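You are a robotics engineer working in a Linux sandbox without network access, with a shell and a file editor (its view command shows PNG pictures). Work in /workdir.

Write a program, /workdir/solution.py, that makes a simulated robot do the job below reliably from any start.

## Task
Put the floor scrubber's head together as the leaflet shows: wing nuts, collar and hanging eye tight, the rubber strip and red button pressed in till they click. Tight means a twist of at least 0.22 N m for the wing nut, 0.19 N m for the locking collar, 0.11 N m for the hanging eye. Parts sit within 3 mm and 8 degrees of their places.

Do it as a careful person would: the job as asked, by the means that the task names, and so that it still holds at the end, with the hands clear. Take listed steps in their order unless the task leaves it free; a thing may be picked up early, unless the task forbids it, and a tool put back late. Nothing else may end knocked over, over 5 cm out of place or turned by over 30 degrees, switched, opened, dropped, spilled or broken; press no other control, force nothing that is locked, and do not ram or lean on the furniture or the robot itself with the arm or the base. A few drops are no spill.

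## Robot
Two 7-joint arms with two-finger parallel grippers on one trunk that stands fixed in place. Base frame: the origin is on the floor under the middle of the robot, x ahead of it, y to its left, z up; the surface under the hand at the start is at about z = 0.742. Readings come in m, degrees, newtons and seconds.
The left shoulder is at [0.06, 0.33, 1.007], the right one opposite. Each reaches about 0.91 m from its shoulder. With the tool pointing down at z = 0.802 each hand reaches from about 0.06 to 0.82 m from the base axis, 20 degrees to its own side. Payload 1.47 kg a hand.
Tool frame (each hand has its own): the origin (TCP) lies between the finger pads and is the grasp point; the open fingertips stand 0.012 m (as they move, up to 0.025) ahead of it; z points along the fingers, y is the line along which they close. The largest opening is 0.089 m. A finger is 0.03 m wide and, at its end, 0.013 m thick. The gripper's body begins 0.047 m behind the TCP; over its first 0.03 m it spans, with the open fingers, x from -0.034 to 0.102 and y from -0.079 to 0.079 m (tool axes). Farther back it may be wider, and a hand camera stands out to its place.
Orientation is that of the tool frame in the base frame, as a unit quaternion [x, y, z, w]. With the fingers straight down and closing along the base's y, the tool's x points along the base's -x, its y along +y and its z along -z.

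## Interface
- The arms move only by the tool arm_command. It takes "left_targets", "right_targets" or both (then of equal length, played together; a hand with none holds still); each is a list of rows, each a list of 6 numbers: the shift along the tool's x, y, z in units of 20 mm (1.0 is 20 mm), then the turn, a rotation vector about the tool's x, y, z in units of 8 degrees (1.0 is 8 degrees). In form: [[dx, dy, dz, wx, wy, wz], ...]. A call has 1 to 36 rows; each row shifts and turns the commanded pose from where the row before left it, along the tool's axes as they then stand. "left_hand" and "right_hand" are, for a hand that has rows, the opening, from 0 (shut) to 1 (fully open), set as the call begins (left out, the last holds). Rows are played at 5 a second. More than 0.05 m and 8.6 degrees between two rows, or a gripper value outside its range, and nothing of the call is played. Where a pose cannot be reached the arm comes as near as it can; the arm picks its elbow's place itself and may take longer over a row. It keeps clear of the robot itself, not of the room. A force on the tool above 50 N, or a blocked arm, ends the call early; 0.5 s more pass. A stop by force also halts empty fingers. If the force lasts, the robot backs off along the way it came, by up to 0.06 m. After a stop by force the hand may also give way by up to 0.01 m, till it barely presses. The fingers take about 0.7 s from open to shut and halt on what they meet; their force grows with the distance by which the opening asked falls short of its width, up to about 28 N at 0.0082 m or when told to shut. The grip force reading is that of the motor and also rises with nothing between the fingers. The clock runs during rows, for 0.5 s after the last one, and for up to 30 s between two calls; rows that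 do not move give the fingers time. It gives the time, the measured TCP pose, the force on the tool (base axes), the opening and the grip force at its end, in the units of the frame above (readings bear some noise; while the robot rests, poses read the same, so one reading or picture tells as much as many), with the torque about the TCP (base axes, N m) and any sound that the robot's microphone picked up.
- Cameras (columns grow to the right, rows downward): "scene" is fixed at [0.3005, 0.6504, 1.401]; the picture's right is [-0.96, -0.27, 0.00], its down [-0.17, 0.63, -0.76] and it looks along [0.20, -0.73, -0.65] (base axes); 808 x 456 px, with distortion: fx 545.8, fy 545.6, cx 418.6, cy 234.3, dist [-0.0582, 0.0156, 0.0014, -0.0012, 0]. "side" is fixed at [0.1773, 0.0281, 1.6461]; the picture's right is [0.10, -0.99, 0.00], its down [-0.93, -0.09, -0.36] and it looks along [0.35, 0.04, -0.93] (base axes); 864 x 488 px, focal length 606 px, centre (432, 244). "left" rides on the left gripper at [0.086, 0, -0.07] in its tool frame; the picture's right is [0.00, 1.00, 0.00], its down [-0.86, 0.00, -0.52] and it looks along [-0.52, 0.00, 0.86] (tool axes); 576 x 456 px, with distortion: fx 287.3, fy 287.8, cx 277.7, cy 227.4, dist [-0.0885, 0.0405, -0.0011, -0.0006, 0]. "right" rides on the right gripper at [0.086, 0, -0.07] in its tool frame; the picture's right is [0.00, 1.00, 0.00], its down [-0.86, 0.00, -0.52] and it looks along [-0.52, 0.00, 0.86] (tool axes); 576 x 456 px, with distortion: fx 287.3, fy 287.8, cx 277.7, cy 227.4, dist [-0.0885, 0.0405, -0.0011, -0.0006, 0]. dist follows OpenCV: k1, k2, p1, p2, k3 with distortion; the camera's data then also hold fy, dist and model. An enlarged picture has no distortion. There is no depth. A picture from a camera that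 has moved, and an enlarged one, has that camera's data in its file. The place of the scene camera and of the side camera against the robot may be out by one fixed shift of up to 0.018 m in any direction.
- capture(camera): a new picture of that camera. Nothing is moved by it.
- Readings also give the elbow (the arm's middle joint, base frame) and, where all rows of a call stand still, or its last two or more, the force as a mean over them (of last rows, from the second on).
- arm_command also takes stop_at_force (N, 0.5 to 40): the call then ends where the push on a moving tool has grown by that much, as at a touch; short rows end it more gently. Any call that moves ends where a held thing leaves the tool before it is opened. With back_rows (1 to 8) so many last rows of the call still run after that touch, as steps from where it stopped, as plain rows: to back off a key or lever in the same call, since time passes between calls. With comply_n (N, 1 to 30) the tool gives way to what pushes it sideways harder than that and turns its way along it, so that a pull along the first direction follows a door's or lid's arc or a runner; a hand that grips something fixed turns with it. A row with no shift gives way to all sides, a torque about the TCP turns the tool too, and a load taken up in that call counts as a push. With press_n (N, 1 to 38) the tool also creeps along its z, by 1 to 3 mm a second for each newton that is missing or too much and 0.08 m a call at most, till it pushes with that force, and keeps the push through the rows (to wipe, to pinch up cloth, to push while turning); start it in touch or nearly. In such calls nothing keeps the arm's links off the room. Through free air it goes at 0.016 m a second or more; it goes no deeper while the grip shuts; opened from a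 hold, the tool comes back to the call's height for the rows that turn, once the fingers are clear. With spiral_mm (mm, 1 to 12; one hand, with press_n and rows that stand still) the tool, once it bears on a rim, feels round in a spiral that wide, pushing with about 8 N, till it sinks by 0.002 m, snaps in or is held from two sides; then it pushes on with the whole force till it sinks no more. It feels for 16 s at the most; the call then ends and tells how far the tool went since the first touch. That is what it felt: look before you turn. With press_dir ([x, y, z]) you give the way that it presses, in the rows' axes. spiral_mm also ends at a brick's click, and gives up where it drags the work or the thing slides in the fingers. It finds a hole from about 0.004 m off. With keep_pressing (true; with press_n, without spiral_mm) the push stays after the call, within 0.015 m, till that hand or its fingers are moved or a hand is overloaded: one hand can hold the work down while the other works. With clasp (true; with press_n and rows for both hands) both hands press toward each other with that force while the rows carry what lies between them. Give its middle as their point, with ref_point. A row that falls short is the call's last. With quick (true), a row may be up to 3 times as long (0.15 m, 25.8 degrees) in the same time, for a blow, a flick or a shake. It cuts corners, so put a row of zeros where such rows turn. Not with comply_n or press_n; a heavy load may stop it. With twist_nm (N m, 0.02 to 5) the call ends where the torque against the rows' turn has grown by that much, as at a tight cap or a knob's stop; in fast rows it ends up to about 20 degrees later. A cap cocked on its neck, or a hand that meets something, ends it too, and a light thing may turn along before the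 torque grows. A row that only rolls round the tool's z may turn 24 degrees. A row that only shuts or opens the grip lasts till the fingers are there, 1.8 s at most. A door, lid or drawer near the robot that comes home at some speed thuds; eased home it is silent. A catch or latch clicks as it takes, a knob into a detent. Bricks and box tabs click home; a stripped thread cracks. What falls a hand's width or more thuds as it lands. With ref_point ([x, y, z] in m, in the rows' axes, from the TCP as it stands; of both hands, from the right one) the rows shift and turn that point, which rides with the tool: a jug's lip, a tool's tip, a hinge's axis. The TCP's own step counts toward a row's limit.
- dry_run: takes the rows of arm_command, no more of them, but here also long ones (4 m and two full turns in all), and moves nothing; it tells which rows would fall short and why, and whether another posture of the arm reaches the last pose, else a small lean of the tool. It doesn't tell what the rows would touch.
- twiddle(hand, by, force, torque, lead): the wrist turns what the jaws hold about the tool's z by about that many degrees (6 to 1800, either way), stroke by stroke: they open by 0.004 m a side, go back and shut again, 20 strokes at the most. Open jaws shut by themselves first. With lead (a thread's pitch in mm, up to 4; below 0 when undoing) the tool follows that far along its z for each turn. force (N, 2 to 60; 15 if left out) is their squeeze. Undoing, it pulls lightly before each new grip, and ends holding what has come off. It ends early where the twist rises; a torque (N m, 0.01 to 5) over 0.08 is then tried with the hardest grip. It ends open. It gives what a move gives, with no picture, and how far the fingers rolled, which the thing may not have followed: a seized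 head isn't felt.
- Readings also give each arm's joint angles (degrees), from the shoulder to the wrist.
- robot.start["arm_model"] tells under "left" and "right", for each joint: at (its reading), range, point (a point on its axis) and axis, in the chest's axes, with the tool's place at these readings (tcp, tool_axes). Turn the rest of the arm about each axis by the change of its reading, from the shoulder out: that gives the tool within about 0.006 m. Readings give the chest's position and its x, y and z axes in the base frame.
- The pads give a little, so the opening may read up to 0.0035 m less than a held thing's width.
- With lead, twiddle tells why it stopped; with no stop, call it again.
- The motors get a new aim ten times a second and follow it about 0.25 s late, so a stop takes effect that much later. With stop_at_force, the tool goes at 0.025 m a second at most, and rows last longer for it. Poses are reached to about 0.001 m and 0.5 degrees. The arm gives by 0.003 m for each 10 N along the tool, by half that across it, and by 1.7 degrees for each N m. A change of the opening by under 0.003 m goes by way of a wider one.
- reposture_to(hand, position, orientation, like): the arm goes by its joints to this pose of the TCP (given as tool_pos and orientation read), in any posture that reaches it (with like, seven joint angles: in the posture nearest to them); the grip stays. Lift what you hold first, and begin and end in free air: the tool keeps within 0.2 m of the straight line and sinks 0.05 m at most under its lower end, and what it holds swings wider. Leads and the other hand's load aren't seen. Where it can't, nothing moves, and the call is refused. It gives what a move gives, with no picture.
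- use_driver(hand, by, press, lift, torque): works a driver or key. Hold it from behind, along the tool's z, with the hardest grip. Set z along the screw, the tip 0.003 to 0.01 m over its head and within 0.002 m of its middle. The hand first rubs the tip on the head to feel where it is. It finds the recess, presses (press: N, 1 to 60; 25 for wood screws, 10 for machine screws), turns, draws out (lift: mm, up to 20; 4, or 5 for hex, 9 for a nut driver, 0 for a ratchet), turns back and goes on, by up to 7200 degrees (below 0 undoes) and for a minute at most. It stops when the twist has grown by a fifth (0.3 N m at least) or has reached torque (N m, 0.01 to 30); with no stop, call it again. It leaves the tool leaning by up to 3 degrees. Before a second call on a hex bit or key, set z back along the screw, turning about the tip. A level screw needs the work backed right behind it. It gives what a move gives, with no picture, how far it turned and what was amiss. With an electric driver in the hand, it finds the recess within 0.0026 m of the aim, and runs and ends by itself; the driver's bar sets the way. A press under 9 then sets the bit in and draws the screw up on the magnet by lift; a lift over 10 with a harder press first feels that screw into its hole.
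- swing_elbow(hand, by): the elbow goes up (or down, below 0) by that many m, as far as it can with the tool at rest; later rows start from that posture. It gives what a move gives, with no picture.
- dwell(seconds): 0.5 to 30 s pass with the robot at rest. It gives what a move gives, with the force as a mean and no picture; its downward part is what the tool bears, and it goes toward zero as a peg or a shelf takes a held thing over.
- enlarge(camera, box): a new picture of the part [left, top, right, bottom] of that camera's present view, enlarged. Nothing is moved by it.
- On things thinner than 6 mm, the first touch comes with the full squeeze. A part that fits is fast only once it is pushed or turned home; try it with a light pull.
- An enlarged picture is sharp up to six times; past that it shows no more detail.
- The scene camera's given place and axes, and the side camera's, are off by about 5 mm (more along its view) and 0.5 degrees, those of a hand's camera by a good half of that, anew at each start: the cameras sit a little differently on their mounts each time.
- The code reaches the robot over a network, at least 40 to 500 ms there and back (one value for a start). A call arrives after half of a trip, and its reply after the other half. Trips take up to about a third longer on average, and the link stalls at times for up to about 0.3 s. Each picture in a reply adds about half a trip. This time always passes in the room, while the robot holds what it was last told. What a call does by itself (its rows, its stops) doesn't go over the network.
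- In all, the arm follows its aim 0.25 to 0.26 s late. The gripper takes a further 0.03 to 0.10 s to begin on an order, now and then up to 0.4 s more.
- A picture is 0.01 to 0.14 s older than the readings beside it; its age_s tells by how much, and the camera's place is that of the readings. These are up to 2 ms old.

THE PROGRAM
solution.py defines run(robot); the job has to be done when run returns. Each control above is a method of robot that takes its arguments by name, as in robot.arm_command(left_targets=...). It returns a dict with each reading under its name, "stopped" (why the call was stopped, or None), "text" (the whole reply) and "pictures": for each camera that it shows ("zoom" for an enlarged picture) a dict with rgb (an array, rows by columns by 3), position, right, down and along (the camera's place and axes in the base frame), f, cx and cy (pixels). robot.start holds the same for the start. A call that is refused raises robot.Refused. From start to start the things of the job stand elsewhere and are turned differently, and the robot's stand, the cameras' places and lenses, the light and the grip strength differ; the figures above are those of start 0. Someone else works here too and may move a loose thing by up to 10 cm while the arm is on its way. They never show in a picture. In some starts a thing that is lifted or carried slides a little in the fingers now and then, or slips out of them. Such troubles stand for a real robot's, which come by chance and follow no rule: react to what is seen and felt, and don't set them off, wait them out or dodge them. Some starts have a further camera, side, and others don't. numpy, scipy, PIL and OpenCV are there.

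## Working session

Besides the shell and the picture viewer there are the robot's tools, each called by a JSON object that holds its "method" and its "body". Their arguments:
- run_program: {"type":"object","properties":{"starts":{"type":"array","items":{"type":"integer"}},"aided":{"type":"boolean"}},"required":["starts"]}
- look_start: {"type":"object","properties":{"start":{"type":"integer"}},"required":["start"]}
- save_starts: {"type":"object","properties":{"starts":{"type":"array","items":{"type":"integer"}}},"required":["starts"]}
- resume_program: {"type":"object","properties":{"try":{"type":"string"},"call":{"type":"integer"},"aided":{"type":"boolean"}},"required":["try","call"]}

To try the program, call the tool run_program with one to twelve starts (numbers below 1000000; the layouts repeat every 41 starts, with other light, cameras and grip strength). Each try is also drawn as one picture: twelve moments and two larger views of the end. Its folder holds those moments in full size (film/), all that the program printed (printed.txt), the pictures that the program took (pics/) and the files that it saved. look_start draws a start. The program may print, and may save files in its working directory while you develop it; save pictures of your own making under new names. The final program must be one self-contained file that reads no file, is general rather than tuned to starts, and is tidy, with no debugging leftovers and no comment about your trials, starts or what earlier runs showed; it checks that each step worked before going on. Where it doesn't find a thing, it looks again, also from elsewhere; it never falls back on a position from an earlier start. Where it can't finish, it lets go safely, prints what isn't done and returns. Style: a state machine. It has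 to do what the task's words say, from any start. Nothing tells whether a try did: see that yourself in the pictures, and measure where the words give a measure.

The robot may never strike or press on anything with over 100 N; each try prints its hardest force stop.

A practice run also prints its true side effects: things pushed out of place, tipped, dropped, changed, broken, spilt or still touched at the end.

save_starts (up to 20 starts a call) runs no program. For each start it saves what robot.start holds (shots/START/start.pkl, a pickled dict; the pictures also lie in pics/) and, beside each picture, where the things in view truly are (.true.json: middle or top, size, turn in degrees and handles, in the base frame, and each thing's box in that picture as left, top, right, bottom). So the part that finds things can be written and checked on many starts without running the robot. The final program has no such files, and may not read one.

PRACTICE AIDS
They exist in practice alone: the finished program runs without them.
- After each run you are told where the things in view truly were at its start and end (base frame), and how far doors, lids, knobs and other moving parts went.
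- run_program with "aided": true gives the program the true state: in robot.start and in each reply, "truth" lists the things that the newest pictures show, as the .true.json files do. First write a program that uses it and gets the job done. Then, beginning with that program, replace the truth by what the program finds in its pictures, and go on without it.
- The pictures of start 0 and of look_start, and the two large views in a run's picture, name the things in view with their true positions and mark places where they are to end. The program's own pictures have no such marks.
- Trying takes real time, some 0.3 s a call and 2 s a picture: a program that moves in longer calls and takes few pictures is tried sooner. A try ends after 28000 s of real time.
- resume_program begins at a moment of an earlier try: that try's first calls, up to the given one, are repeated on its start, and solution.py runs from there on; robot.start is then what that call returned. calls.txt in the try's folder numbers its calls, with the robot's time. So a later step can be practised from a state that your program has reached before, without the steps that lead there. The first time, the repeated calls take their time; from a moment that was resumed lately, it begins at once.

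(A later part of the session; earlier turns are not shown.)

```bash
cd /workdir; cat src/p30_vision.py; cat lv.py; python lv.py 036_start61:11,13,15,29 3 0.7
```

```text
# ---------------------------------------------------------------- pictures and model fitting

FIXED_POINT = 4096


def logarithm(rgb, floor):
    """The logarithm of a picture, in which shade matters little; in fixed point, to save memory."""
    return cv2.LUT(rgb, np.int16(np.round(FIXED_POINT * np.log(np.arange(256) + floor))))


def sample(image, pixels):
    """A fixed-point image's values at a grid of pixels."""
    return cv2.remap(image, np.float32(pixels), None, cv2.INTER_LINEAR) / np.float32(FIXED_POINT)


class View:
    """An undistorted picture, with the tool's frame when it was taken and the camera's frame on the tool."""

    def __init__(self, picture, tool, mount, wood):
        self.tool, self.rgb = tool, np.ascontiguousarray(picture['rgb'])
        self.f, self.centre = picture['f'], np.array([picture['cx'], picture['cy']]) - 0.5
        self.size = np.array(self.rgb.shape[1::-1])
        self.blind = []
        self.adjust(mount, wood)

    def adjust(self, mount, wood):
        """Takes the camera's frame, and the redness and yellowness of the wooden board; finds the board's brightness."""
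        self.mount, self.wood = mount, np.float32([0, *wood])
        some = self.tones(logarithm(self.rgb[::8, ::8], 8) / FIXED_POINT)
        self.wood[0] = np.average(some[..., 0], weights=np.exp(-(some[..., 1:] ** 2).sum(2) / 0.003) + 1e-4)

    @property
    def camera(self):
        return self.tool @ self.mount

    def project(self, points):
        q = self.camera.inv(points)
        return q[..., :2] / np.maximum(q[..., 2:], 1e-3) * self.f + self.centre

    def scale(self, point):
        """Pixels for each metre at that point."""
        return self.f / max(self.camera.inv(point)[2], 0.02)

    def sees(self, points, others=()):
        """Which points lie in the picture, hidden neither by the fingers nor by other (shape, pose) pairs."""
        pixels = self.project(points)
        seen = np.all((pixels > 3) & (pixels < self.size - 4), axis=-1)
        columns, rows = pixels[seen].astype(int).T
        seen[seen] = self.rgb[rows, columns].any(1)
        for shape, pose in [*self.blind, *others]:
            if seen.any():
                seen[seen] = ~shape.hides(pose.inv(self.camera.p), pose.inv(points[seen]))
        return seen

    def slopes(self):
        """Colour gradients along the columns and the rows."""
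        image = cv2.GaussianBlur(logarithm(self.rgb, 25), (0, 0), 0.8)
        return [cv2.Scharr(image, -1, dx, 1 - dx, scale=1 / 32) for dx in (1, 0)]

    def tones(self, logarithms):
        """Brightness, redness and yellowness, against those of the wooden board."""
        r, g, b = np.moveaxis(logarithms, -1, 0)
        return np.stack([(r + g + b) / 3, r - g, g - b], axis=-1) - self.wood

    def tones_at(self, points):
        pixels = np.float32(self.project(points))[None]
        return self.tones(logarithm(cv2.remap(self.rgb, pixels, None, cv2.INTER_LINEAR), 8)[0] / FIXED_POINT)

    def contour(self, shape, pose, others=()):
        """The shape's visible edge points, with their pixels, normals and drawn lengths in the picture."""
        index = shape.outline(pose.inv(self.camera.p))
        index = index[self.sees(pose(shape.points[index]), others)]
        points = pose(shape.points[index])
        pixels = self.project(points)
        along = self.project(points + shape.stretches[index] @ pose.R.T) - pixels
        return points, pixels, unit(along[:, ::-1] * [1, -1]), np.linalg.norm(along, axis=1)

    def edge_profiles(self, pixels, normals, reach):
        """How clearly an edge crosses each normal (0 to 1, and raw), pixel by pixel to both sides."""
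        steps = np.arange(-reach, reach + 1)
        line = pixels[:, None] + steps[:, None] * normals[:, None]
        tangents = normals[:, ::-1] * [1, -1]
        lines = np.concatenate([line + k * tangents[:, None] for k in (-1.5, 0, 1.5)])
        gx, gy = (sample(slope, lines).reshape(3, *line.shape[:2], 3).mean(0) for slope in self.slopes)
        across = np.linalg.norm(gx * normals[:, None, :1] + gy * normals[:, None, 1:], axis=2)
        whole = np.sqrt((gx ** 2 + gy ** 2).sum(2)) + 1e-6
        return across ** 2 / (across ** 2 + EDGE_CONTRAST ** 2) * (across / whole) ** 8, across

    def edge_offsets(self, pixels, normals, spread):
        """For each contour point the way to the likeliest edge, in pixels, and how clear that edge is."""
        reach = int(np.ceil(2.5 * spread)) + 1
        clear, raw = self.edge_profiles(pixels, normals, reach)
        steps = np.arange(1 - reach, reach)
        before, here, after = raw[:, :-2], raw[:, 1:-1], raw[:, 2:]
        merit = clear[:, 1:-1] * ((here >= before) & (here > after))
        best = (merit * here ** 0.25 * np.exp(-0.5 * (steps / spread) ** 2)).argmax(1)
        pick = np.arange(len(pixels)), best
        fine = 0.5 * (before - after)[pick] / np.minimum((before - 2 * here + after)[pick], -1e-9)
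        return steps[best] + np.clip(fine, -0.5, 0.5), merit[pick]


EDGE_CONTRAST = 0.025
EDGE_NOISE = 0.12 * MM

# How far a fit may be expected to shift (mm) and turn (degrees), and over how many mm it looks for edges.
LEVEL, UPRIGHT = (6, 6, 0.3, 0.12, 0.12, 12), (6, 6, 3, 0, 0, 12)
ASKEW, FREE = (6, 6, 4, 0.2, 0.2, 3), (4, 4, 3, 10, 10, 12)
COARSE, FINE = (3.0, 2.0, 1.2, 0.7), (1.2, 0.7, 0.4, 0.25, 0.15)


def measure_edges(view, shape, pose, spread, others=()):
    """Matches of a shape's contour with the picture: points, pixels' normals, offsets in pixels and weights."""
    points, pixels, normals, lengths = view.contour(shape, pose, others)
    if len(points) < 5:
        return None
    spread = max(spread * view.scale(pose(shape.centre)), 1.2)
    offsets, clear = view.edge_offsets(pixels, normals, spread)
    return points, normals, offsets, lengths / lengths.mean() * clear / (1 + (offsets / spread) ** 2) ** 2


def pixel_slopes(view, points, normals):
    """How far each contour pixel moves along its normal for a shift of its point."""
    camera = view.camera
    q = camera.inv(points)
    inner = np.c_[normals, -np.einsum('ij,ij->i', normals, q[:, :2]) / q[:, 2]]
    return (inner * view.f / q[:, 2:]) @ camera.R.T


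def fit(shape, pose, views, leeway, spreads, others=(), frame=None):
    """Draws the shape onto the edges in the views; the leeway holds along the axes of `frame`."""
    frame = frame or Pose(pose(shape.centre))
    scale = np.r_[np.multiply(leeway[:3], MM), np.radians(leeway[3:])]
    inner, x = frame.inv @ pose, np.zeros(6)
    for spread in np.repeat(spreads, 2) * MM:
        pivot = frame(x[:3] * scale[:3])
        H, g = np.eye(6), -x
        for view in views:
            found = measure_edges(view, shape, pose, spread, others)
            if found:
                points, normals, offsets, weights = found
                slopes = pixel_slopes(view, points, normals)
                J = np.c_[slopes @ frame.R, np.cross(points - pivot, slopes) @ frame.R] * scale
                noise = max(max(EDGE_NOISE, 0.3 * spread) * view.scale(pivot), 0.5)
                weights = weights * min(0.3, 14 / len(weights)) / noise ** 2
                H = H + J.T @ (J * weights[:, None])
                g = g + J.T @ (offsets * weights)
        x = x + np.linalg.solve(H, g)
        pose = frame @ Pose().nudged(x * scale) @ inner
    return pose


def all_round(values, normals, weights):
    """The weighted mean of values along a contour, lowered where only edges of one direction bear it out."""
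    weights = weights / weights.sum()
    sizes, axes = np.linalg.eigh((normals.T * weights) @ normals)
    u, v = (normals @ axes / np.sqrt(sizes + 0.01)).T
    mean, c, s = np.tensordot(np.float32([u * u + v * v, u * u - v * v, 2 * u * v] * weights / 2), values, 1)
    return mean - 0.6 * np.hypot(c, s)


def agreement(shape, pose, views, others=(), slack=0.2 * MM):
    """About the share of the shape's visible contour that lies on edges in the views."""
    shares, weights = [0.0], [0.3 * shape.radius]
    for view in views:
        points, pixels, normals, lengths = view.contour(shape, pose, others)
        if len(points) >= 5:
            scale = view.scale(pose(shape.centre))
            spread = max(slack * scale, 1.0)
            offsets, clear = view.edge_offsets(pixels, normals, spread)
            shares.append(all_round(clear * np.exp(-0.5 * (offsets / spread) ** 2), normals, lengths))
            weights.append(lengths.sum() / scale)
    return float(np.average(shares, weights=weights))


def calibrate(shape, start, guesses, views):
    """Fits a level shape and the camera's frame on the tool together, from a free fit in each view; gives both."""
    first = views[0].mount
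    leeway = np.r_[20 * MM, 20 * MM, 0.1, np.full(3, 3 * MM), np.full(3, 0.004)]

    def frames(x):
        step = x * leeway
        return start.nudged(np.r_[step[:2], 0, 0, 0, step[2]]), first.nudged(step[3:])

    def misses(x, matches):
        pose, mount = frames(x)
        rows = [4 * x]
        for view, points, pixels, normals, weights in matches:
            view.mount = mount
            rows.append(((view.project(pose(points)) - pixels) * normals).sum(1) * np.sqrt(weights))
        return np.concatenate(rows)

    x = np.zeros(9)
    for spread in (0.2, 0.4, 0.3, 0.2, 0.15):
        matches = []
        for view, guess in zip(views, guesses):
            found = measure_edges(view, shape, guess, spread * MM)
            if found:
                points, normals, offsets, weights = found
                matches.append((view, guess.inv(points), view.project(points) + offsets[:, None] * normals,
                                normals, weights))
        x = least_squares(misses, x, args=(matches,), loss='soft_l1').x
        pose, mount = frames(x)
        guesses = [pose] * len(views)
        for view in views:
            view.mount = mount
    return pose, mount
"""lv.py run ids [cols scale] : draw logged fits"""
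from dev import *
import dev
def load(run): return pickle.load(open(sorted(glob.glob(f'/workdir/runs/{run}*/log.pkl'))[-1] if '_' not in run else f'/workdir/runs/{run}/log.pkl','rb'))
def views_of(e):
    V=[]
    for l in e['views']:
        v=View(dict(rgb=cv2.imdecode(l['raw'],1),f=l['f'],cx=l['centre'][0]+.5,cy=l['centre'][1]+.5),Pose(*l['tool']),Pose(*l['mount']),l['wood']); v.blind=[(FINGER,Pose(*b)) for b in l['blind']]; V.append(v)
    return V
def others_of(e): return [(getattr(dev,n),Pose(p,R)) for n,p,R in e['others']]
if __name__=='__main__':
    ims=[];lab=[]
    for spec in sys.argv[1].split('+'):
        run,ids=spec.split(':'); L=load(run)
        for i in ids.split(','):
            i,*ks=i.split('.'); e=L[int(i)]
            for k,v in enumerate(views_of(e)):
                if ks and str(k) not in ks: continue
                ims.append(draw(v,[(getattr(dev,e['shape']),Pose(*e['pose']))],others_of(e))); lab.append(f"{i}.{k} {e['tag']}")
    sheet(ims,'v/a.png',int(sys.argv[2]) if len(sys.argv)>2 else 4,float(sys.argv[3]) if len(sys.argv)>3 else .6,lab)
```

View /workdir/v/a.png

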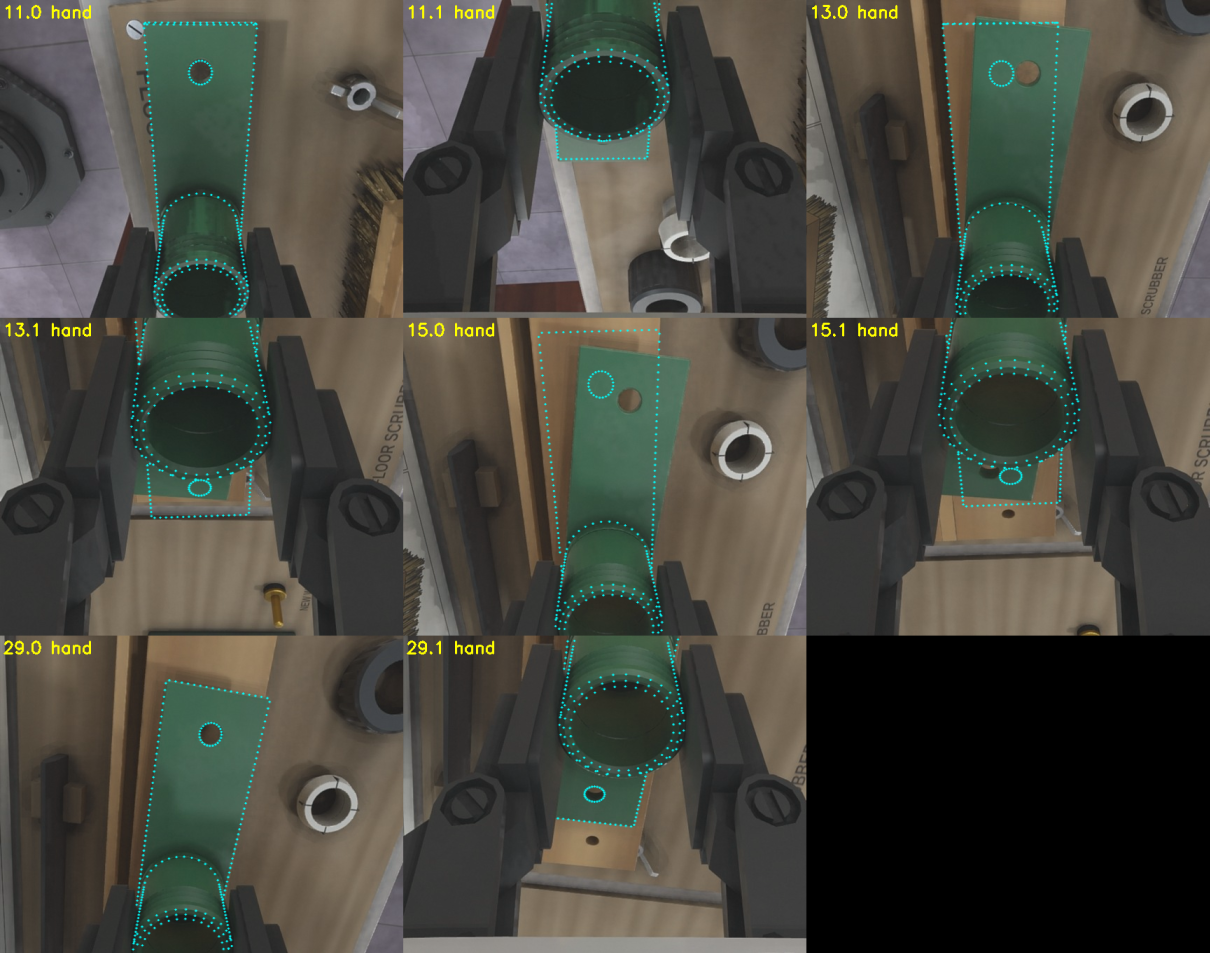

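```bash
cd /workdir; export OMP_NUM_THREADS=1 OPENBLAS_NUM_THREADS=1; python lv.py 036_start62:88,110.0,110.1,110.2,113.0,113.1,113.2,13 3 0.7; cat src/p35_search.py; cat src/p10_geometry.py
```

```text
# ---------------------------------------------------------------- finding things

DIRECTIONS = 12
ROUND = 0


def resting(shape, R, level):
    """The shape turned by R and at rest on that level, with its middle over the origin."""
    return Pose([*-(R @ shape.centre)[:2], level - (shape.corners @ R[2]).min()], R)


class Kind:
    """What a thing looks like, and the ways in which it can lie: (tilt about its x, period of its yaw)."""

    def __init__(self, name, shape, tone, spread, ways, pixel=1.0):
        self.name, self.shape, self.ways, self.pixel = name, shape, ways, pixel * MM
        self.tone, self.spread = np.float32(tone), np.float32(spread)
        self.round = (0, ROUND) in ways

    def likeness(self, tones):
        return np.exp(-0.5 * (((tones - self.tone) / self.spread) ** 2).sum(-1))

    def stances(self, level):
        step = np.degrees(3.2 * self.pixel / self.shape.radius)
        return [resting(self.shape, turn(Z, yaw) @ turn(X, tilt), level) for tilt, period in self.ways
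                for yaw in np.linspace(0, period, int(period / step) + 1, endpoint=False)]

    def around(self, pose, degrees):
        """The pose, moved over the origin and turned to both sides about the vertical."""
        middle = pose(self.shape.centre)
        count = int(np.radians(degrees) * self.shape.radius / (3 * self.pixel) + 0.9)
        return [pose.turned(turn(Z, yaw), middle).shifted(middle * [-1, -1, 0])
                for yaw in np.linspace(-degrees, degrees, 2 * count + 1) * bool(count)]


class Overhead:
    """A view redrawn from straight above: one layer for each direction of edge, and one for the kind's colour."""

    def __init__(self, view, kind, low, high, level, others):
        self.view, self.low, self.level, self.pixel = view, low, level, kind.pixel
        xs, ys = (np.arange(a, b + 2 * kind.pixel, kind.pixel) for a, b in zip(low, high))
        grid = np.dstack([*np.meshgrid(xs, ys, indexing='ij'), np.full((len(xs), len(ys)), level)])
        pixels = view.project(grid).astype(np.float32)
        free = view.rgb.any(2).astype(np.uint8)
        for shape, pose in [*view.blind, *others]:
            cv2.fillConvexPoly(free, cv2.convexHull(view.project(pose(shape.corners)).astype(np.int32)), 0)
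        self.free = cv2.erode(cv2.remap(free, pixels, None, cv2.INTER_NEAREST), np.ones((5, 5)))
        blur = max(0.5, 0.45 * kind.pixel * view.scale(grid.mean((0, 1))))
        tones = view.tones(sample(cv2.GaussianBlur(logarithm(view.rgb, 8), (0, 0), blur), pixels))
        gx, gy = (cv2.Scharr(tones * np.float32([1, 2, 2]), -1, dx, 1 - dx, scale=1 / 32) for dx in (0, 1))
        xx, xy, yy = (gx * gx).sum(2), (gx * gy).sum(2), (gy * gy).sum(2)
        self.layers = np.empty((DIRECTIONS + 1, *self.free.shape), np.float32)
        for k, a in enumerate(np.arange(DIRECTIONS) * np.pi / DIRECTIONS):
            across = np.float32(np.cos(a) ** 2) * xx + np.float32(np.sin(2 * a)) * xy + np.float32(np.sin(a) ** 2) * yy
            clear = across / (across + 0.03 ** 2) * (across / (xx + yy + 1e-9)) ** 4
            clear = cv2.GaussianBlur(clear, (0, 0), 0.7)
            self.layers[k] = (clear - 0.6 * cv2.blur(clear, (11, 11))) * self.free
        colour = kind.likeness(tones)
        self.coloured = (colour > 0.5) * self.free
        around = cv2.blur(colour, (2 * int(1.2 * kind.shape.radius / kind.pixel) + 1,) * 2)
        self.layers[-1] = (colour - 0.2 - 0.6 * around) * self.free

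    def cells(self, points):
        """Where the points show in the layers."""
        eye = self.view.camera.p
        return ((eye + (points - eye) * (self.level - eye[2]) / (points - eye)[:, 2:])[:, :2] - self.low) / self.pixel

    def scores(self, shape, pose, half):
        """How well the shape's edges and its colour match, for each shift of the pose by up to `half` cells."""
        index = shape.facing(pose.inv(self.view.camera.p))
        cells = self.cells(pose(shape.points[index]))
        along = self.cells(pose(shape.points[index] + shape.stretches[index])) - cells
        drawn = np.cumsum(np.linalg.norm(along, axis=1))
        count = 60 + int(600 * shape.radius)
        some = np.searchsorted(drawn, (np.arange(count) + 0.5) / count * drawn[-1])
        cells, along = cells[some], along[some]
        layer = np.round(np.arctan2(along[:, 0], -along[:, 1]) / np.pi * DIRECTIONS).astype(int) % DIRECTIONS
        windows = sliding_window_view(self.layers, (2 * half + 1, 2 * half + 1), (1, 2))
        edge, skin = (np.clip(np.round(c).astype(int) - half, 0, np.array(windows.shape[1:3]) - 1).T
                      for c in (cells, self.cells(pose(shape.skin))))
        return (all_round(windows[layer, edge[0], edge[1]], unit(along), np.ones(count))
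                + 0.3 * windows[-1, skin[0], skin[1]].mean(0))


def search(kind, stances, views, low, high, others=(), count=6):
    """The likeliest poses of a kind whose middle lies between two corners, roughly and best first."""
    shape, low, high = kind.shape, np.asarray(low[:2]), np.asarray(high[:2])
    level = np.mean([stance(shape.points)[:, 2].mean() for stance in stances[:: len(stances) // 5 + 1]])
    margin = shape.radius + 0.03
    sheets = [Overhead(view, kind, low - margin, high + margin, level, others) for view in views]
    widest = min(0.17 * min(view.camera.p[2] - level for view in views) * kind.pixel / MM, 70 * kind.pixel)
    tiles = np.ceil((high - low) / widest).astype(int)
    half = int(((high - low) / tiles).max() / 2 / kind.pixel) + 1
    found = []
    for tile in np.ndindex(*tiles):
        middle = np.r_[low + (np.array(tile) + 0.5) * (high - low) / tiles, 0]
        i, j = np.round((middle[:2] - low + margin) / kind.pixel).astype(int)
        reach = half + int(0.8 * shape.radius / kind.pixel)
        patch = np.s_[max(i - reach, 0):i + reach, max(j - reach, 0):j + reach]
        useful = [sheet for sheet in sheets if sheet.free[patch].mean() > 0.1]
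        if sum(sheet.coloured[patch].sum() for sheet in useful) < 40:
            continue
        for stance in stances:
            scores = sum(sheet.scores(shape, stance.shifted(middle), half) for sheet in useful) / max(len(useful), 1.5)
            best = np.array(np.unravel_index(scores.argmax(), scores.shape))
            found.append((scores.max(), stance.shifted(middle + np.r_[(best - half) * kind.pixel, 0])))
    chosen = []
    for _, pose in sorted(found, key=lambda item: -item[0]):
        if len(chosen) < count and all(np.linalg.norm(pose(shape.centre) - other(shape.centre)) > 0.012
                                       or angle(pose.axis, other.axis) > 30 for other in chosen):
            chosen.append(pose)
    return chosen


def colouring(kind, pose, views, others=()):
    """How much of the shape has the kind's colour in the views, from 0 to 1."""
    skin = pose(kind.shape.skin)
    tones = np.concatenate([view.tones_at(skin)[view.sees(skin, others)] for view in views])
    return kind.likeness(tones).mean() if len(tones) else 0.0


def merit(kind, pose, views, others=()):
    """How well edges and colour in the views bear a pose out, from 0 to 1."""
    return agreement(kind.shape, pose, views, others, 0.35 * MM) * min(1.0, colouring(kind, pose, views, others) / 0.5)


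BOARD_KIND = Kind('board', BOARD, (0, 0, 0), (9, 9, 9), [], 2.0)
BLOCK_KIND = Kind('scrubber block', BLOCK, (0.1, 0.05, 0.1), (0.6, 0.12, 0.12), [(0, 360)], 2.5)
GAUGE_KIND = Kind('gauge', GAUGE, BLOCK_KIND.tone, BLOCK_KIND.spread, [], 2.5)
PLATE_KIND = Kind('socket plate', PLATE, (-0.4, -0.45, 0.03), (0.7, 0.2, 0.12), [(0, 180), (92.7, 360)], 2.0)
NUT_KIND = Kind('wing nut', NUT, (-0.1, -0.08, -0.14), (0.9, 0.08, 0.08), [(0, 180), (97.4, 360)])
COLLET_KIND = Kind('collet', COLLET, (0.2, -0.1, -0.13), (0.6, 0.08, 0.08),
                   [(0, ROUND), (73.5, 360), (101.9, 360), (180, ROUND)], 1.2)
COLLAR_KIND = Kind('locking collar', COLLAR, (-0.62, -0.1, -0.16), (0.4, 0.08, 0.09),
                   [(0, ROUND), (90, 360), (180, ROUND)], 1.3)
EYE_KIND = Kind('hanging eye', EYE, (-0.2, 0.1, 0.38), (0.8, 0.13, 0.19), [(0, 180), (98.7, 360)])
BUTTON_KIND = Kind('red button', BUTTON, (-0.3, 0.55, -0.08), (0.7, 0.24, 0.14),
                   [(0, ROUND), (63.4, 360), (90, 360), (180, ROUND)])
STRIP_KIND = Kind('rubber strip', STRIP, (-0.62, -0.09, -0.15), (0.4, 0.08, 0.09), [(0, 180), (90, 360)], 1.8)
import copy
import functools
import heapq
import itertools
from collections import namedtuple
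from enum import Enum

import cv2
import numpy as np
from numpy.lib.stride_tricks import sliding_window_view
from scipy.optimize import least_squares
from scipy.spatial.transform import Rotation

MM = 1e-3
X, Y, Z = np.eye(3)


# ---------------------------------------------------------------- geometry

def unit(v):
    v = np.asarray(v, float)
    return v / (np.linalg.norm(v, axis=-1, keepdims=True) + 1e-12)


def turn(axis, degrees):
    return cv2.Rodrigues(unit(axis) * np.radians(degrees))[0]


def heading(v):
    return float(np.degrees(np.arctan2(v[1], v[0])))


def angle(a, b):
    return float(np.degrees(np.arccos(np.clip(unit(a) @ unit(b), -1, 1))))


def wrap(degrees, period=360.0):
    return (degrees + period / 2) % period - period / 2


def crossing(v):
    """The matrix that, put after a row of vectors, gives their cross products with v."""
    return np.array([[0, -v[2], v[1]], [v[2], 0, -v[0]], [-v[1], v[0], 0]])


def swing(a, b):
    """The shortest rotation that takes the unit vector a to the unit vector b."""
    K = np.outer(b, a) - np.outer(a, b)
    return np.eye(3) + K + K @ K / max(1 + a @ b, 1e-9)


class Pose:
    """A rigid frame: `a @ b` chains two frames, `a(points)` maps points out of the frame."""

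    def __init__(self, p=(0, 0, 0), R=None):
        self.p = np.array(p, float)
        self.R = np.eye(3) if R is None else np.array(R, float)

    def __matmul__(self, other):
        return Pose(self(other.p), self.R @ other.R)

    def __call__(self, points):
        return np.asarray(points, float) @ self.R.T + self.p

    @property
    def inv(self):
        return Pose(-self.R.T @ self.p, self.R.T)

    @property
    def axis(self):
        return self.R[:, 2]

    def shifted(self, v):
        return Pose(self.p + v, self.R)

    def turned(self, R, about=None):
        about = self.p if about is None else about
        return Pose(about + R @ (self.p - about), R @ self.R)

    def spun(self, degrees):
        """Turned about its own z axis."""
        return Pose(self.p, self.R @ turn(Z, degrees))

    def nudged(self, step):
        """Shifted by step[:3] and turned by the rotation vector step[3:], both in the outer axes."""
        return Pose(self.p + step[:3], Rotation.from_rotvec(step[3:]).as_matrix() @ self.R)

    def gap(self, other):
        """Distance in m and angle in degrees to another frame."""
        return (float(np.linalg.norm(other.p - self.p)),
                float(np.degrees(Rotation.from_matrix(self.R.T @ other.R).magnitude())))

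    def step_to(self, other):
        return np.r_[other.p - self.p, Rotation.from_matrix(other.R @ self.R.T).as_rotvec()]

    def towards(self, other, share):
        return self.nudged(share * self.step_to(other))
```

View /workdir/v/a.png

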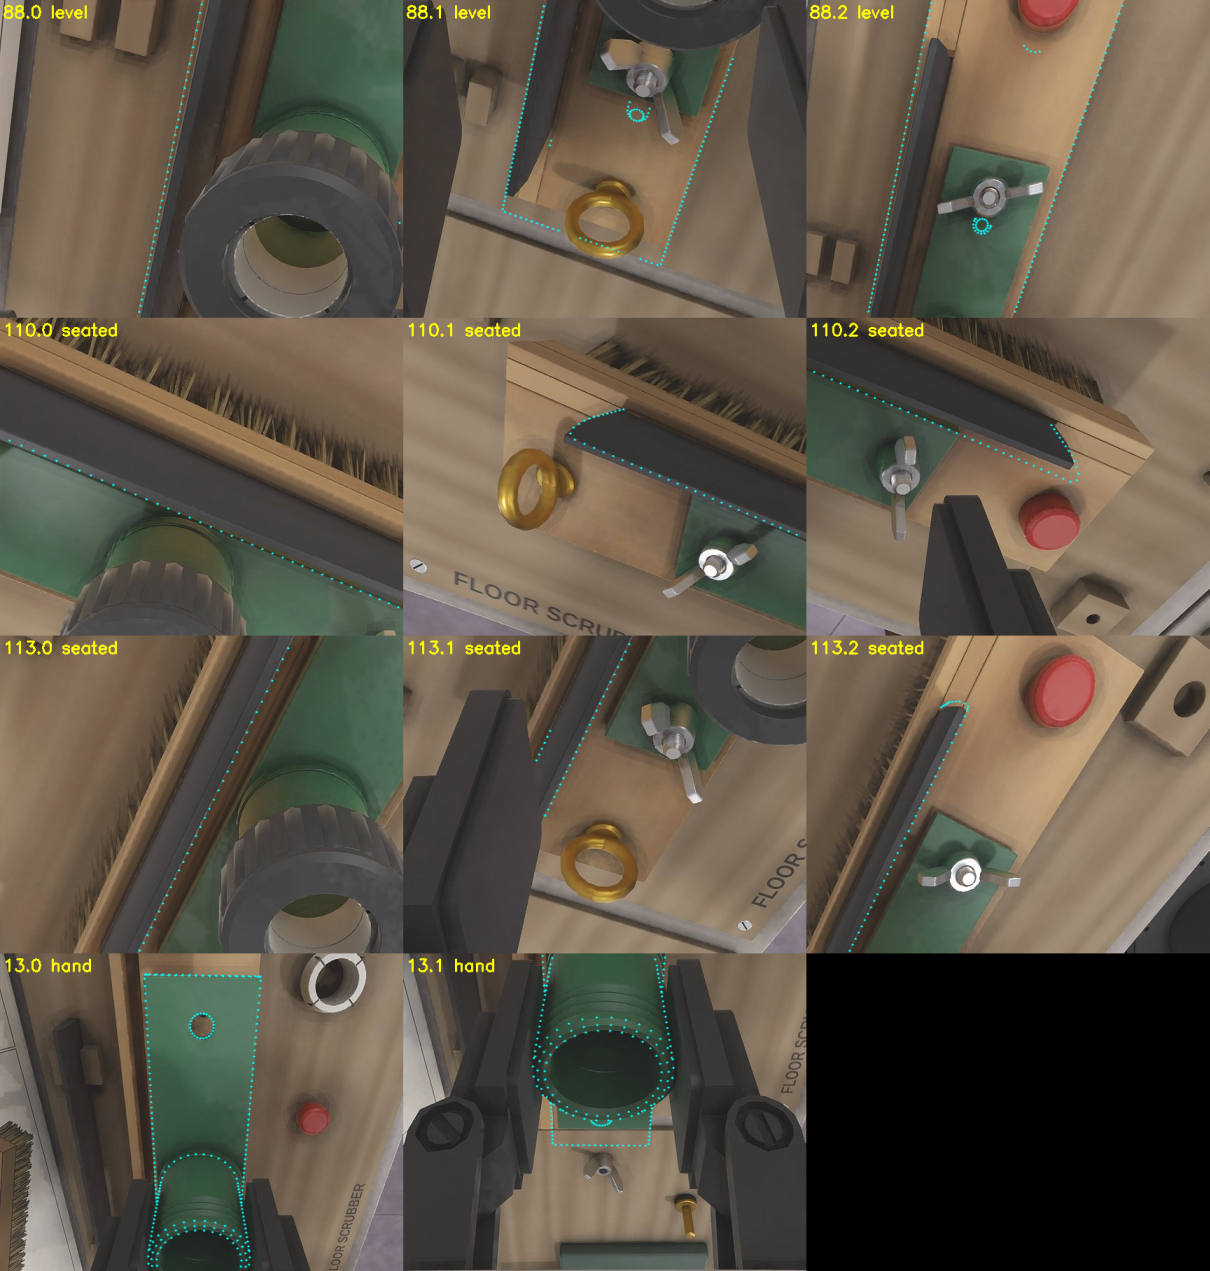

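```bash
cd /workdir; cat replay.py; cat ed.py; cat dev.py; sed -n 1,40p src/p40_arm.py; tail -12 src/p60_plan.py; cat src/p20_shapes.py
```

```text
"""replay.py RUN_startK : feeds a try's pictures to the program up to the end of the first SORT (poses from the picture files)"""
import sys,json,resource
from dev import *
import dev
class Fake:
    class Refused(Exception): pass
    def __init__(s,run):
        k=int(run.split('start')[1]); s.start=pickle.load(open(f'/workdir/shots/{k%41}/start.pkl','rb')); s.R=dict(s.start); s.R.pop('pictures')
        s.files=sorted(glob.glob(f'/workdir/runs/{run}/pics/*_zoom.json'),key=lambda f:int(os.path.basename(f).split('_')[0]))
        for side in('left','right'):
            j=json.load(open(f'/workdir/runs/{run}/pics/000_{side}.json')); s.start['pictures'][side].update({k:np.array(v) if isinstance(v,list) else v for k,v in j.items()})
            P=s.cam(j)@NOM.inv; s.put(side,P); s.start.update({k:v for k,v in s.R.items() if k.startswith(side)})
    def cam(s,j): return Pose(j['position'],Rotation.from_matrix(np.transpose([j['right'],j['down'],j['along']])).as_matrix())
    def put(s,side,P):
        s.R[side+'_tool_pos']=P.p; s.R[side+'_orientation']=Rotation.from_matrix(P.R).as_quat(); s.R[side+'_joint angles']=[0]*7
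    def get(s,side): return Pose(s.R[side+'_tool_pos'],Rotation.from_quat(s.R[side+'_orientation']).as_matrix())
    def reply(s): return dict(s.R,text='',stopped=None)
    def reposture_to(s,hand,position,orientation,like): s.put(hand,Pose(position,Rotation.from_quat(orientation).as_matrix())); return s.reply()
    def arm_command(s,**k):
        for side in('left','right'):
            if side+'_targets' in k:
                P=s.get(side)
                for row in k[side+'_targets']: P=P@Pose().nudged(np.multiply(row,np.repeat([.02,np.radians(8)],3)))
                s.put(side,P)
                if side+'_hand' in k: s.R[side+'_gripper_width']=k[side+'_hand']*.089
        return s.reply()
    def enlarge(s,camera,box):
        f=s.files.pop(0); j=json.load(open(f)); j['rgb']=cv2.imread(f[:-4]+'png')[...,::-1].copy(); s.put(camera,s.cam(j)@NOM.inv)
        return dict(s.reply(),pictures={'zoom':j})
def replay(run,states=('survey','calibrate')):
    j=Job(Fake(run))
    for a in j.arms: a.straighten(a.parking)
    for st in states: getattr(j,st)(); print(st,rss(),flush=True)
    return j
if __name__=='__main__':
    print(rss()); j=replay(sys.argv[1]); print([v.size for v in sum(j.scans.values(),[])])
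    import cProfile,pstats
    pr=cProfile.Profile(); pr.enable(); j.sort(); pr.disable(); print('sort',rss())
    for p in j.world.parts: print(p.name,p.lying and pstr(p.lying))
    if sys.argv[2:]: pstats.Stats(pr).sort_stats('cumtime').print_stats(int(sys.argv[2]))
def sub(f,a,b):
    f='/workdir/'+(f if '.' in f else 'src/'+__import__('glob').glob(f'/workdir/src/{f}*.py')[0].split('/')[-1])
    s=open(f).read(); assert s.count(a)==1,(f,a,s.count(a)); open(f,'w').write(s.replace(a,b))
"""dev helper: execs all src parts into this namespace"""
import glob,pickle,sys,os,time
for _f in sorted(glob.glob('/workdir/src/p*.py')): exec(compile(open(_f).read(),_f,'exec'))
from show import sheet
np.set_printoptions(precision=2,suppress=True,linewidth=170)
def draw(view,items,others=()):
    im=view.rgb.copy()
    for k,(shape,pose) in enumerate(items):
        px=view.contour(shape,pose,others)[1]
        for a in px: cv2.circle(im,tuple(int(x) for x in np.round(a*16)),16,[(0,255,255),(255,0,255),(0,255,0),(255,255,0)][k%4],-1,cv2.LINE_AA,4)
    return im
_c,_s=np.cos(np.radians(31.17)),np.sin(np.radians(31.17))
NOM=Pose([0.086,0,-0.07],np.array([[0,1,0],[-_c,0,-_s],[-_s,0,_c]]).T)
def mountx(x): return NOM@Pose(np.array(x[3:])*MM,Rotation.from_rotvec(np.array(x[:3])*MM).as_matrix())
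def pstr(p): return f"{p.p*1000} yaw {heading(p.R[:,0]):.1f} tilt {angle(p.axis,Z):.1f}"
def unpack(l):
    raw=l['raw'] if l['raw'].ndim==3 else cv2.imdecode(l['raw'],1)
    v=View(dict(rgb=raw,f=l['f'],cx=l['centre'][0]+.5,cy=l['centre'][1]+.5),Pose(*l['tool']),Pose(*l['mount']),l.get('wood',np.array([.14,.19])))
    if 'width' in l: v.blind=[(FINGER,v.tool@f) for f in fingers(l['width'])]
    v.side=l.get('side'); v.tag=l['tag']
    return v
def survey(s):
    L,T=pickle.load(open(sorted(glob.glob(f'/workdir/runs/*_start{s}/survey.pkl'))[-1],'rb'))
    return [unpack(l) for l in L],T
def ortho(v,z=.744,x0=.38,x1=.86,y0=-.42,y1=.56,px=0.001):
    ys,xs=np.meshgrid(np.arange(y1,y0,-px),np.arange(x1,x0,-px))
    P=np.stack([xs,ys,np.full_like(xs,z)],-1); return cv2.remap(v.rgb,v.project(P).astype(np.float32),None,cv2.INTER_LINEAR)
def rel(a,b):
    d=a.inv@b; return f"d{d.p*1000} r{Rotation.from_matrix(d.R).as_rotvec(degrees=True)}"


# ---------------------------------------------------------------- arms

FULL_OPENING, LOOKING_OPENING = 0.089, 0.05
DOWNWARD = np.diag([-1.0, 1.0, -1.0])
STILL = [0.0] * 6
WRIST_BACK, WRIST_ASIDE, UPPER_ARM, FOREARM, ARM_LENGTH = 0.247, 0.076, 0.298, 0.351, 0.638
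FOREARM_CRANK = np.radians(12.75)
SPIN_LIMIT, LEAN_LIMIT = 148, 58
HIGH_UP = 1.04
# The covariance with which the tool comes to rest about its commanded pose.
SCATTER = np.diag(np.repeat([0.45 * MM, np.radians(0.25)], 3) ** 2)
FAR_OFF = 1.3 * MM

Load = namedtuple('Load', 'shape pose width')


class Setback(Exception):
    """Something did not go as planned; `lost` tells that things may no longer be where they were seen."""

    def __init__(self, reason, lost=False):
        super().__init__(reason)
        self.lost = lost


def rows_between(start, goal, step, twist=8.0):
    """Rows of arm_command that lead straight from one frame to another."""
    distance, degrees = start.gap(goal)
    count = max(1, int(np.ceil(max(distance / step, degrees / twist) - 1e-6)))
    spin = Rotation.from_matrix(start.R.T @ goal.R).as_rotvec(degrees=True) / count / 8
    return [np.r_[start.towards(goal, i / count).R.T @ (goal.p - start.p) / count / 0.02, spin].tolist()
            for i in range(count)]


class Arm:
    """One arm with its gripper and hand camera.

    Its `spin` is the tool's turn about its own axis, 0 with the camera on the side away from the shoulder.
    The last joint cannot pass a spin of 180 degrees. Rows start from the commanded pose, which no reading gives
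        height = max(level - end.p[2], 0)
        return [within_reach(end.shifted(h * Z)) for h in np.linspace(0, height, int(height / HOVER) + 2)[1:]]

    gaps = sorted({needed, min(needed, 6 * MM), min(needed, 2.5 * MM)}, reverse=True)
    levels = np.arange(0.85 if far else 0.8, 1.15, 0.02)
    for gap, means, level in itertools.product(gaps, (arm.drawn_in, arm.leant_out), levels):
        frames = arm.route(*rise(arm.aim, level, means), *rise(goal, level, means)[::-1], goal)
        steps = (a.towards(b, share) for a, b in zip((arm.aim, *frames), frames)
                 for share in np.linspace(0, 1, len(rows_between(a, b, 0.015)) + 1)[1:])
        if all(room.gaps(arm.reaching(tool, dots)).min() >= gap for tool in steps):
            return frames
    raise Setback(f'the {arm.side} hand has no clear way', lost=True)


# ---------------------------------------------------------------- shapes of the parts (mm)

def lathe(profile, sides=32):
    """Faces of a solid of revolution about z; its (radius, height) profile runs anticlockwise."""
    rim = [(np.cos(a), np.sin(a)) for a in np.linspace(0, 2 * np.pi, sides + 1)]
    faces = []
    for (r0, z0), (r1, z1) in zip(profile, profile[1:] + profile[:1]):
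        for (c0, s0), (c1, s1) in zip(rim, rim[1:]) if r0 or r1 else []:
            face = [(r0 * c0, r0 * s0, z0), (r0 * c1, r0 * s1, z0), (r1 * c1, r1 * s1, z1), (r1 * c0, r1 * s0, z1)]
            faces.append(np.array(face[1:] if not r0 else face[:3] if not r1 else face))
    return faces


def prism(outline, z0, z1):
    """Faces of a convex, anticlockwise outline drawn out from z0 to z1."""
    sides = [[(*a, z0), (*b, z0), (*b, z1), (*a, z1)] for a, b in zip(outline, outline[1:] + outline[:1])]
    return [np.array(f, float) for f in sides + [[(*a, z1) for a in outline], [(*a, z0) for a in outline[::-1]]]]


def rectangle(x0, x1, y0, y1):
    return [(x0, y0), (x1, y0), (x1, y1), (x0, y1)]


def circle(x, y, r, sides=24):
    return [(x + r * np.cos(a), y + r * np.sin(a)) for a in np.arange(sides) * 2 * np.pi / sides]


def placed(faces, p=(0, 0, 0), R=None):
    return [Pose(p, R)(f) for f in faces]


def box(x0, x1, y0, y1, z0, z1, rounding=0.0):
    """A box as its frame, its half sizes and the radius of its upright edges."""
    low, high = np.array([[x0, y0, z0], [x1, y1, z1]]) * MM
    return Pose((low + high) / 2), (high - low) / 2, rounding * MM


def post(x, y, radius, z0, z1):
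    return box(x - radius, x + radius, y - radius, y + radius, z0, z1, radius)


def moved(boxes, pose, margin=0.0):
    return [(pose @ frame, half + margin, max(rounding + margin, 0)) for frame, half, rounding in boxes]


def dotted(boxes, spacing):
    """Points all over the faces of the boxes."""
    points = []
    for frame, half, rounding in boxes:
        grid = np.array(list(itertools.product(*[np.linspace(-1, 1, int(2 * h / spacing) + 2) for h in half])))
        dots = grid[np.abs(grid).max(1) == 1] * half
        corner = dots[:, :2] - np.clip(dots[:, :2], rounding - half[:2], half[:2] - rounding)
        dots[:, :2] -= unit(corner) * np.maximum(np.linalg.norm(corner, axis=1, keepdims=True) - rounding, 0)
        points.append(frame(dots))
    return np.concatenate(points)


class Shape:
    """Points along the edges of a solid, from which its outline in any view is picked.

    `openings` are (outline, height) pairs: the rims of holes in a face that looks up.
    `boxes` are the room that it takes up. A solid that is `dark` shows no edges within its outline.
    The edges of a face cannot be told apart when it is seen at a slant whose sine is below `glancing`.
    """

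    def __init__(self, faces, spacing, openings=(), boxes=(), dark=False):
        self.boxes, self.glancing = list(boxes), 0.0
        self.dots = dotted(boxes, 7 * MM) if boxes else None
        edges, triangles = {}, []
        for f in faces:
            normal = unit(np.cross(f[1] - f[0], f[2] - f[0]))
            triangles += [f[[0, i, i + 1]] for i in range(1, len(f) - 1)]
            for a, b in zip(f, np.roll(f, -1, 0)):
                key = frozenset((tuple(a.round(4) + 0), tuple(b.round(4) + 0)))
                edges.setdefault(key, [a, b, spacing]).append(normal)
        lines = [(*e, e[3] @ e[4] < 0.82 and not dark) for e in edges.values() if len(e) == 5 and e[3] @ e[4] < 0.9999]
        for outline, z in openings:
            ring = np.array([(*a, z) for a in outline])
            lines += [(a, b, spacing, Z, Z, True) for a, b in zip(ring, np.roll(ring, -1, 0))]
        rows = []
        for a, b, step, n1, n2, sharp in lines:
            count = max(1, round(np.linalg.norm(b - a) / step))
            stretch = (b - a) / count * MM
            rows += [np.r_[a * MM + stretch * (i + 0.5), stretch, n1, n2, sharp] for i in range(count)]
        rows = np.array(rows)
        self.points, self.stretches, self.normals = rows[:, :3], rows[:, 3:6], rows[:, 6:12].reshape(-1, 2, 3)
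        self.sharp = rows[:, 12] > 0
        self.triangles = np.array(triangles) * MM
        here = self.triangles.transpose(1, 0, 2)
        self.sides, self.moments = np.roll(here, -1, 0) - here, np.cross(here, np.roll(here, -1, 0))
        normals = np.cross(self.sides[0], self.sides[1])
        self.planes = np.c_[normals, np.einsum('ij,ij->i', normals, here[0])]
        self.centre = (self.points.min(0) + self.points.max(0)) / 2
        self.radius = float(np.linalg.norm(self.points - self.centre, axis=1).max())
        self.corners = np.unique(self.triangles.reshape(-1, 3).round(6), axis=0)
        self.skin = self.sprinkle(30)

    def sprinkle(self, count):
        """So many points spread evenly over the surface."""
        a, b, c = self.triangles.transpose(1, 0, 2)
        area = np.cumsum(np.linalg.norm(self.planes[:, :3], axis=1))
        k = np.searchsorted(area, (np.arange(count) + 0.5) / count * area[-1])
        u, v = (np.arange(count)[:, None] * [0.7549, 0.5698] + 0.5).T[..., None] % 1
        return a[k] + np.sqrt(u) * ((b - a)[k] + v * (c - b)[k])

    def hides(self, eye, points):
        """Which of the points the solid hides from the eye, all in its own frame."""
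        rays, middle = points - eye, self.centre - eye
        ways = unit(rays)
        if not np.any((ways @ middle) ** 2 > middle @ middle - (self.radius + 2 * MM) ** 2):
            return np.zeros(len(points), bool)
        depth = self.planes[:, 3] - self.planes[:, :3] @ eye
        front = depth < 0
        hit = self.planes[front, :3] @ (rays - 0.3 * MM * ways).T < depth[front, None]
        for moments, sides in zip(self.moments, self.sides):
            hit &= (moments[front] + sides[front] @ crossing(eye)) @ rays.T <= 0
        return hit.any(0)

    def facing(self, eye):
        """Indices of the edge points that would show from the eye if nothing hid them."""
        slants = np.einsum('ikj,ij->ki', self.normals, unit(eye - self.points))
        front = slants > 0
        vague = np.any(front & (slants < self.glancing), axis=0)
        return np.flatnonzero(np.where(self.sharp, front.any(0) & ~vague, front[0] != front[1]))

    def outline(self, eye):
        index = self.facing(eye)
        return index[~self.hides(eye, self.points[index])]


ON_EDGE = turn(X, 90)
STUDS = [(-60, -7), (60, -7)]
EYE_HOLE, BUTTON_HOLE, SLOT_Y = (-118, -7), (118, -7), 21
EYE_RING = np.array([0, 0, 23.5])
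STUD = lathe([(0, 0), (2.95, 0), (2.95, 18.7), (2, 20.1), (0, 20.1)], 16)
WING = placed(prism([(6, 0.2), (16.85, 12.5), (16.5, 18.6), (12, 19.5), (4.4, 8.6)], -1.45, 1.45), R=ON_EDGE)

BLOCK = Shape(prism(rectangle(-135, 135, -28.9, 28.9), -22.5, 0) + [f for s in STUDS for f in placed(STUD, (*s, 0))],
              2.0, [(circle(*EYE_HOLE, 2.95), 0), (circle(*BUTTON_HOLE, 5.37), 0),
                    (rectangle(-100.3, 100.3, SLOT_Y - 3.33, SLOT_Y + 3.33), 0)],
              [box(-135, 135, -29, 29, -52, 0)] + [post(*s, 3, 0, 20) for s in STUDS])
# The block as the gauge for calibrating the cameras, where its distance is not known well.
GAUGE = copy.copy(BLOCK)
GAUGE.glancing = 0.25
PLATE = Shape(prism(rectangle(-73.9, 73.9, -16.9, 16.9), 0, 4.9)
              + lathe([(15, 4.9), (15, 42.6), (13.9, 43.6), (12.4, 43.6), (12.4, 4.9)]),
              2.0, [(circle(x, 0, 3.7), 4.9) for x in (-60, 60)], [box(-74, 74, -17, 17, 0, 5), post(0, 0, 15.5, 5, 44)])
NUT = Shape(lathe([(3.35, 0), (7, 0), (5.65, 9.85), (3.35, 9.85)], 24) + WING + placed(WING, R=turn(Z, 180)), 1.0,
            boxes=[post(0, 0, 7, 0, 10), box(-17, 17, -1.5, 1.5, 3, 20)])
COLLET = Shape(lathe([(10.2, 0), (11.8, 0), (11.8, 11.6), (15.1, 11.6), (13.5, 20.7), (10.2, 20.7)]), 1.5,
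               boxes=[post(0, 0, 11.6, 0, 12), post(0, 0, 15.2, 12, 21)])
COLLAR = Shape(lathe([(16, 0), (20, 0), (20, 20.35), (18.6, 22), (11.6, 22), (11.6, 18.4), (16, 18.4)]), 1.5,
               boxes=[post(0, 0, 20, 0, 22)])
EYE = Shape(lathe([(0, 0), (1.95, 0), (1.95, 9.4), (6, 9.4), (6, 10.9), (0, 10.9)], 16)
            + placed(lathe(circle(10.45, 0, 2.25, 16)), EYE_RING, ON_EDGE), 1.5,
            boxes=[post(0, 0, 2.2, 0, 9), post(0, 0, 6, 8.5, 10.7), box(-12.8, 12.8, -2.3, 2.3, 10.7, 36.3)])
BUTTON = Shape(lathe([(0, 0), (4.2, 0), (5, 1), (5, 8.9), (9, 8.9), (9, 16.15), (7.2, 18), (0, 18)]), 1.5,
               boxes=[post(0, 0, 5, 0, 9), post(0, 0, 9, 9, 18)])
STRIP = Shape(placed(prism([(-2.9, 0), (2.9, 0), (2.9, 24.6), (1.15, 32), (-1.15, 32), (-2.9, 24.6)], -100, 100),
                     R=turn(Z, 90) @ ON_EDGE), 2.5, boxes=[box(-100, 100, -3, 3, 0, 32)], dark=True)

# The board that the job lies on; all that is fixed on and around it is given from the middle of its top.
TABLE_LEVEL, BOARD_LEVEL, BLOCK_LEVEL = 0.740, 0.744, 0.796
BOARD = Shape(prism(rectangle(-110, 110, -225, 225), -4, 0) + prism(rectangle(-73, -44, -146.5, -117.5), 0, 11)
              + prism(rectangle(-70.5, -46.5, -204, -180), 0, 11),
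              3.0, [(circle(x, y, 3.8), 0) for x in (-101.5, 101.5) for y in (-216.5, 216.5)])
GROUND = [box(-900, 900, -900, 900, -200, -4), box(-110, 110, -225, 225, -20, 0), box(-110, 110, 240, 700, -20, 0),
          box(-450, -40, -800, -258, -20, 0)]
LEAFLETS = (moved([box(0, 30, -215, 700, 0, 325)], Pose((0.116, 0, 0), turn(Y, 36)))
            + moved([box(0, 30, -800, -335, 0, 325)], Pose((0.018, 0, 0), turn(Y, 36))))
HOLDERS = [box(-73, -44, -146.5, -117.5, 0, 11), box(-70.5, -46.5, -204, -180, 0, 11), post(19.5, 190, 5, 0, 10),
           post(19.5, -190, 5, 0, 10), box(72, 98, 2, 22, 0, 16), box(72, 98, 148, 168, 0, 16)]
OTHER_JOBS = [post(-50, 325, 11, 0, 27), box(-78, 52, 390, 532, 0, 8), box(-90, 52, 425, 495, 0, 105),
              post(-13, 460, 30, 0, 155), box(-172, -148, -365, -281, 0, 168), box(-177, -137, -377, -273, 0, 16),
              box(-330, -235, -365, -280, 0, 78), box(-450, -40, -800, -380, 0, 60)]
CLIPS = Pose((0.085, 0.085, 0), turn(Z, 90))

# One finger: its frame lies in the middle of the pad's front edge, z along the tool and y away from the other pad.
FINGER = Shape(prism(rectangle(-15.6, 15.6, -0.2, 7.8), -40, 0.6) + prism(rectangle(-10, 10, 7, 14.5), -45, -7)
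               + prism(rectangle(-16, 16, 0, 32), -75, -35), 10.0,
               boxes=[box(-15, 15, 0, 7.5, -39, 0)]
               + moved([box(-12.5, 12.5, -11, 0, -50, 0)], Pose((0, 0.013, -0.009), turn(X, 21))))
PALM = [box(-8, 8, -79, 79, -85, -41), box(-34, 34, -50, 50, -150, -45), box(30, 110, -18, 18, -130, -65),
        box(-58, -30, -25, 25, -120, -80)]
WRIST = [post(0, 0, 50, -310, -150)]
FINGER_DOTS = dotted(FINGER.boxes, 6 * MM)
HAND_DOTS = np.r_[dotted(moved(PALM, Pose(), 2 * MM), 17 * MM), dotted(WRIST, 24 * MM)]
# The end of the left forearm, which bulges to its outer side: z along it, y along the wrist's hinge.
FOREARM_DOTS = dotted([box(-47, 47, -50, 105, -170, 47)], 24 * MM)


def fingertip(width):
    """How far the fingertips stand ahead of the tool's point at this opening."""
    return np.sqrt(0.055 ** 2 - (width / 2 - 0.009) ** 2) - 0.030


def fingers(width):
    """The frames of the two fingers on the tool."""
    return [Pose((0, side * width / 2, fingertip(width)), turn(Z, 90 - 90 * side)) for side in (1, -1)]


def hand_boxes(width):
    return PALM + WRIST + [part for finger in fingers(width) for part in moved(FINGER.boxes, finger)]


@functools.lru_cache(maxsize=32)
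def hand_dots(*widths):
    """Points all over the hand, with the fingers at each of these openings."""
    return np.concatenate([HAND_DOTS] + [finger(FINGER_DOTS) for width in widths for finger in fingers(width)])
```

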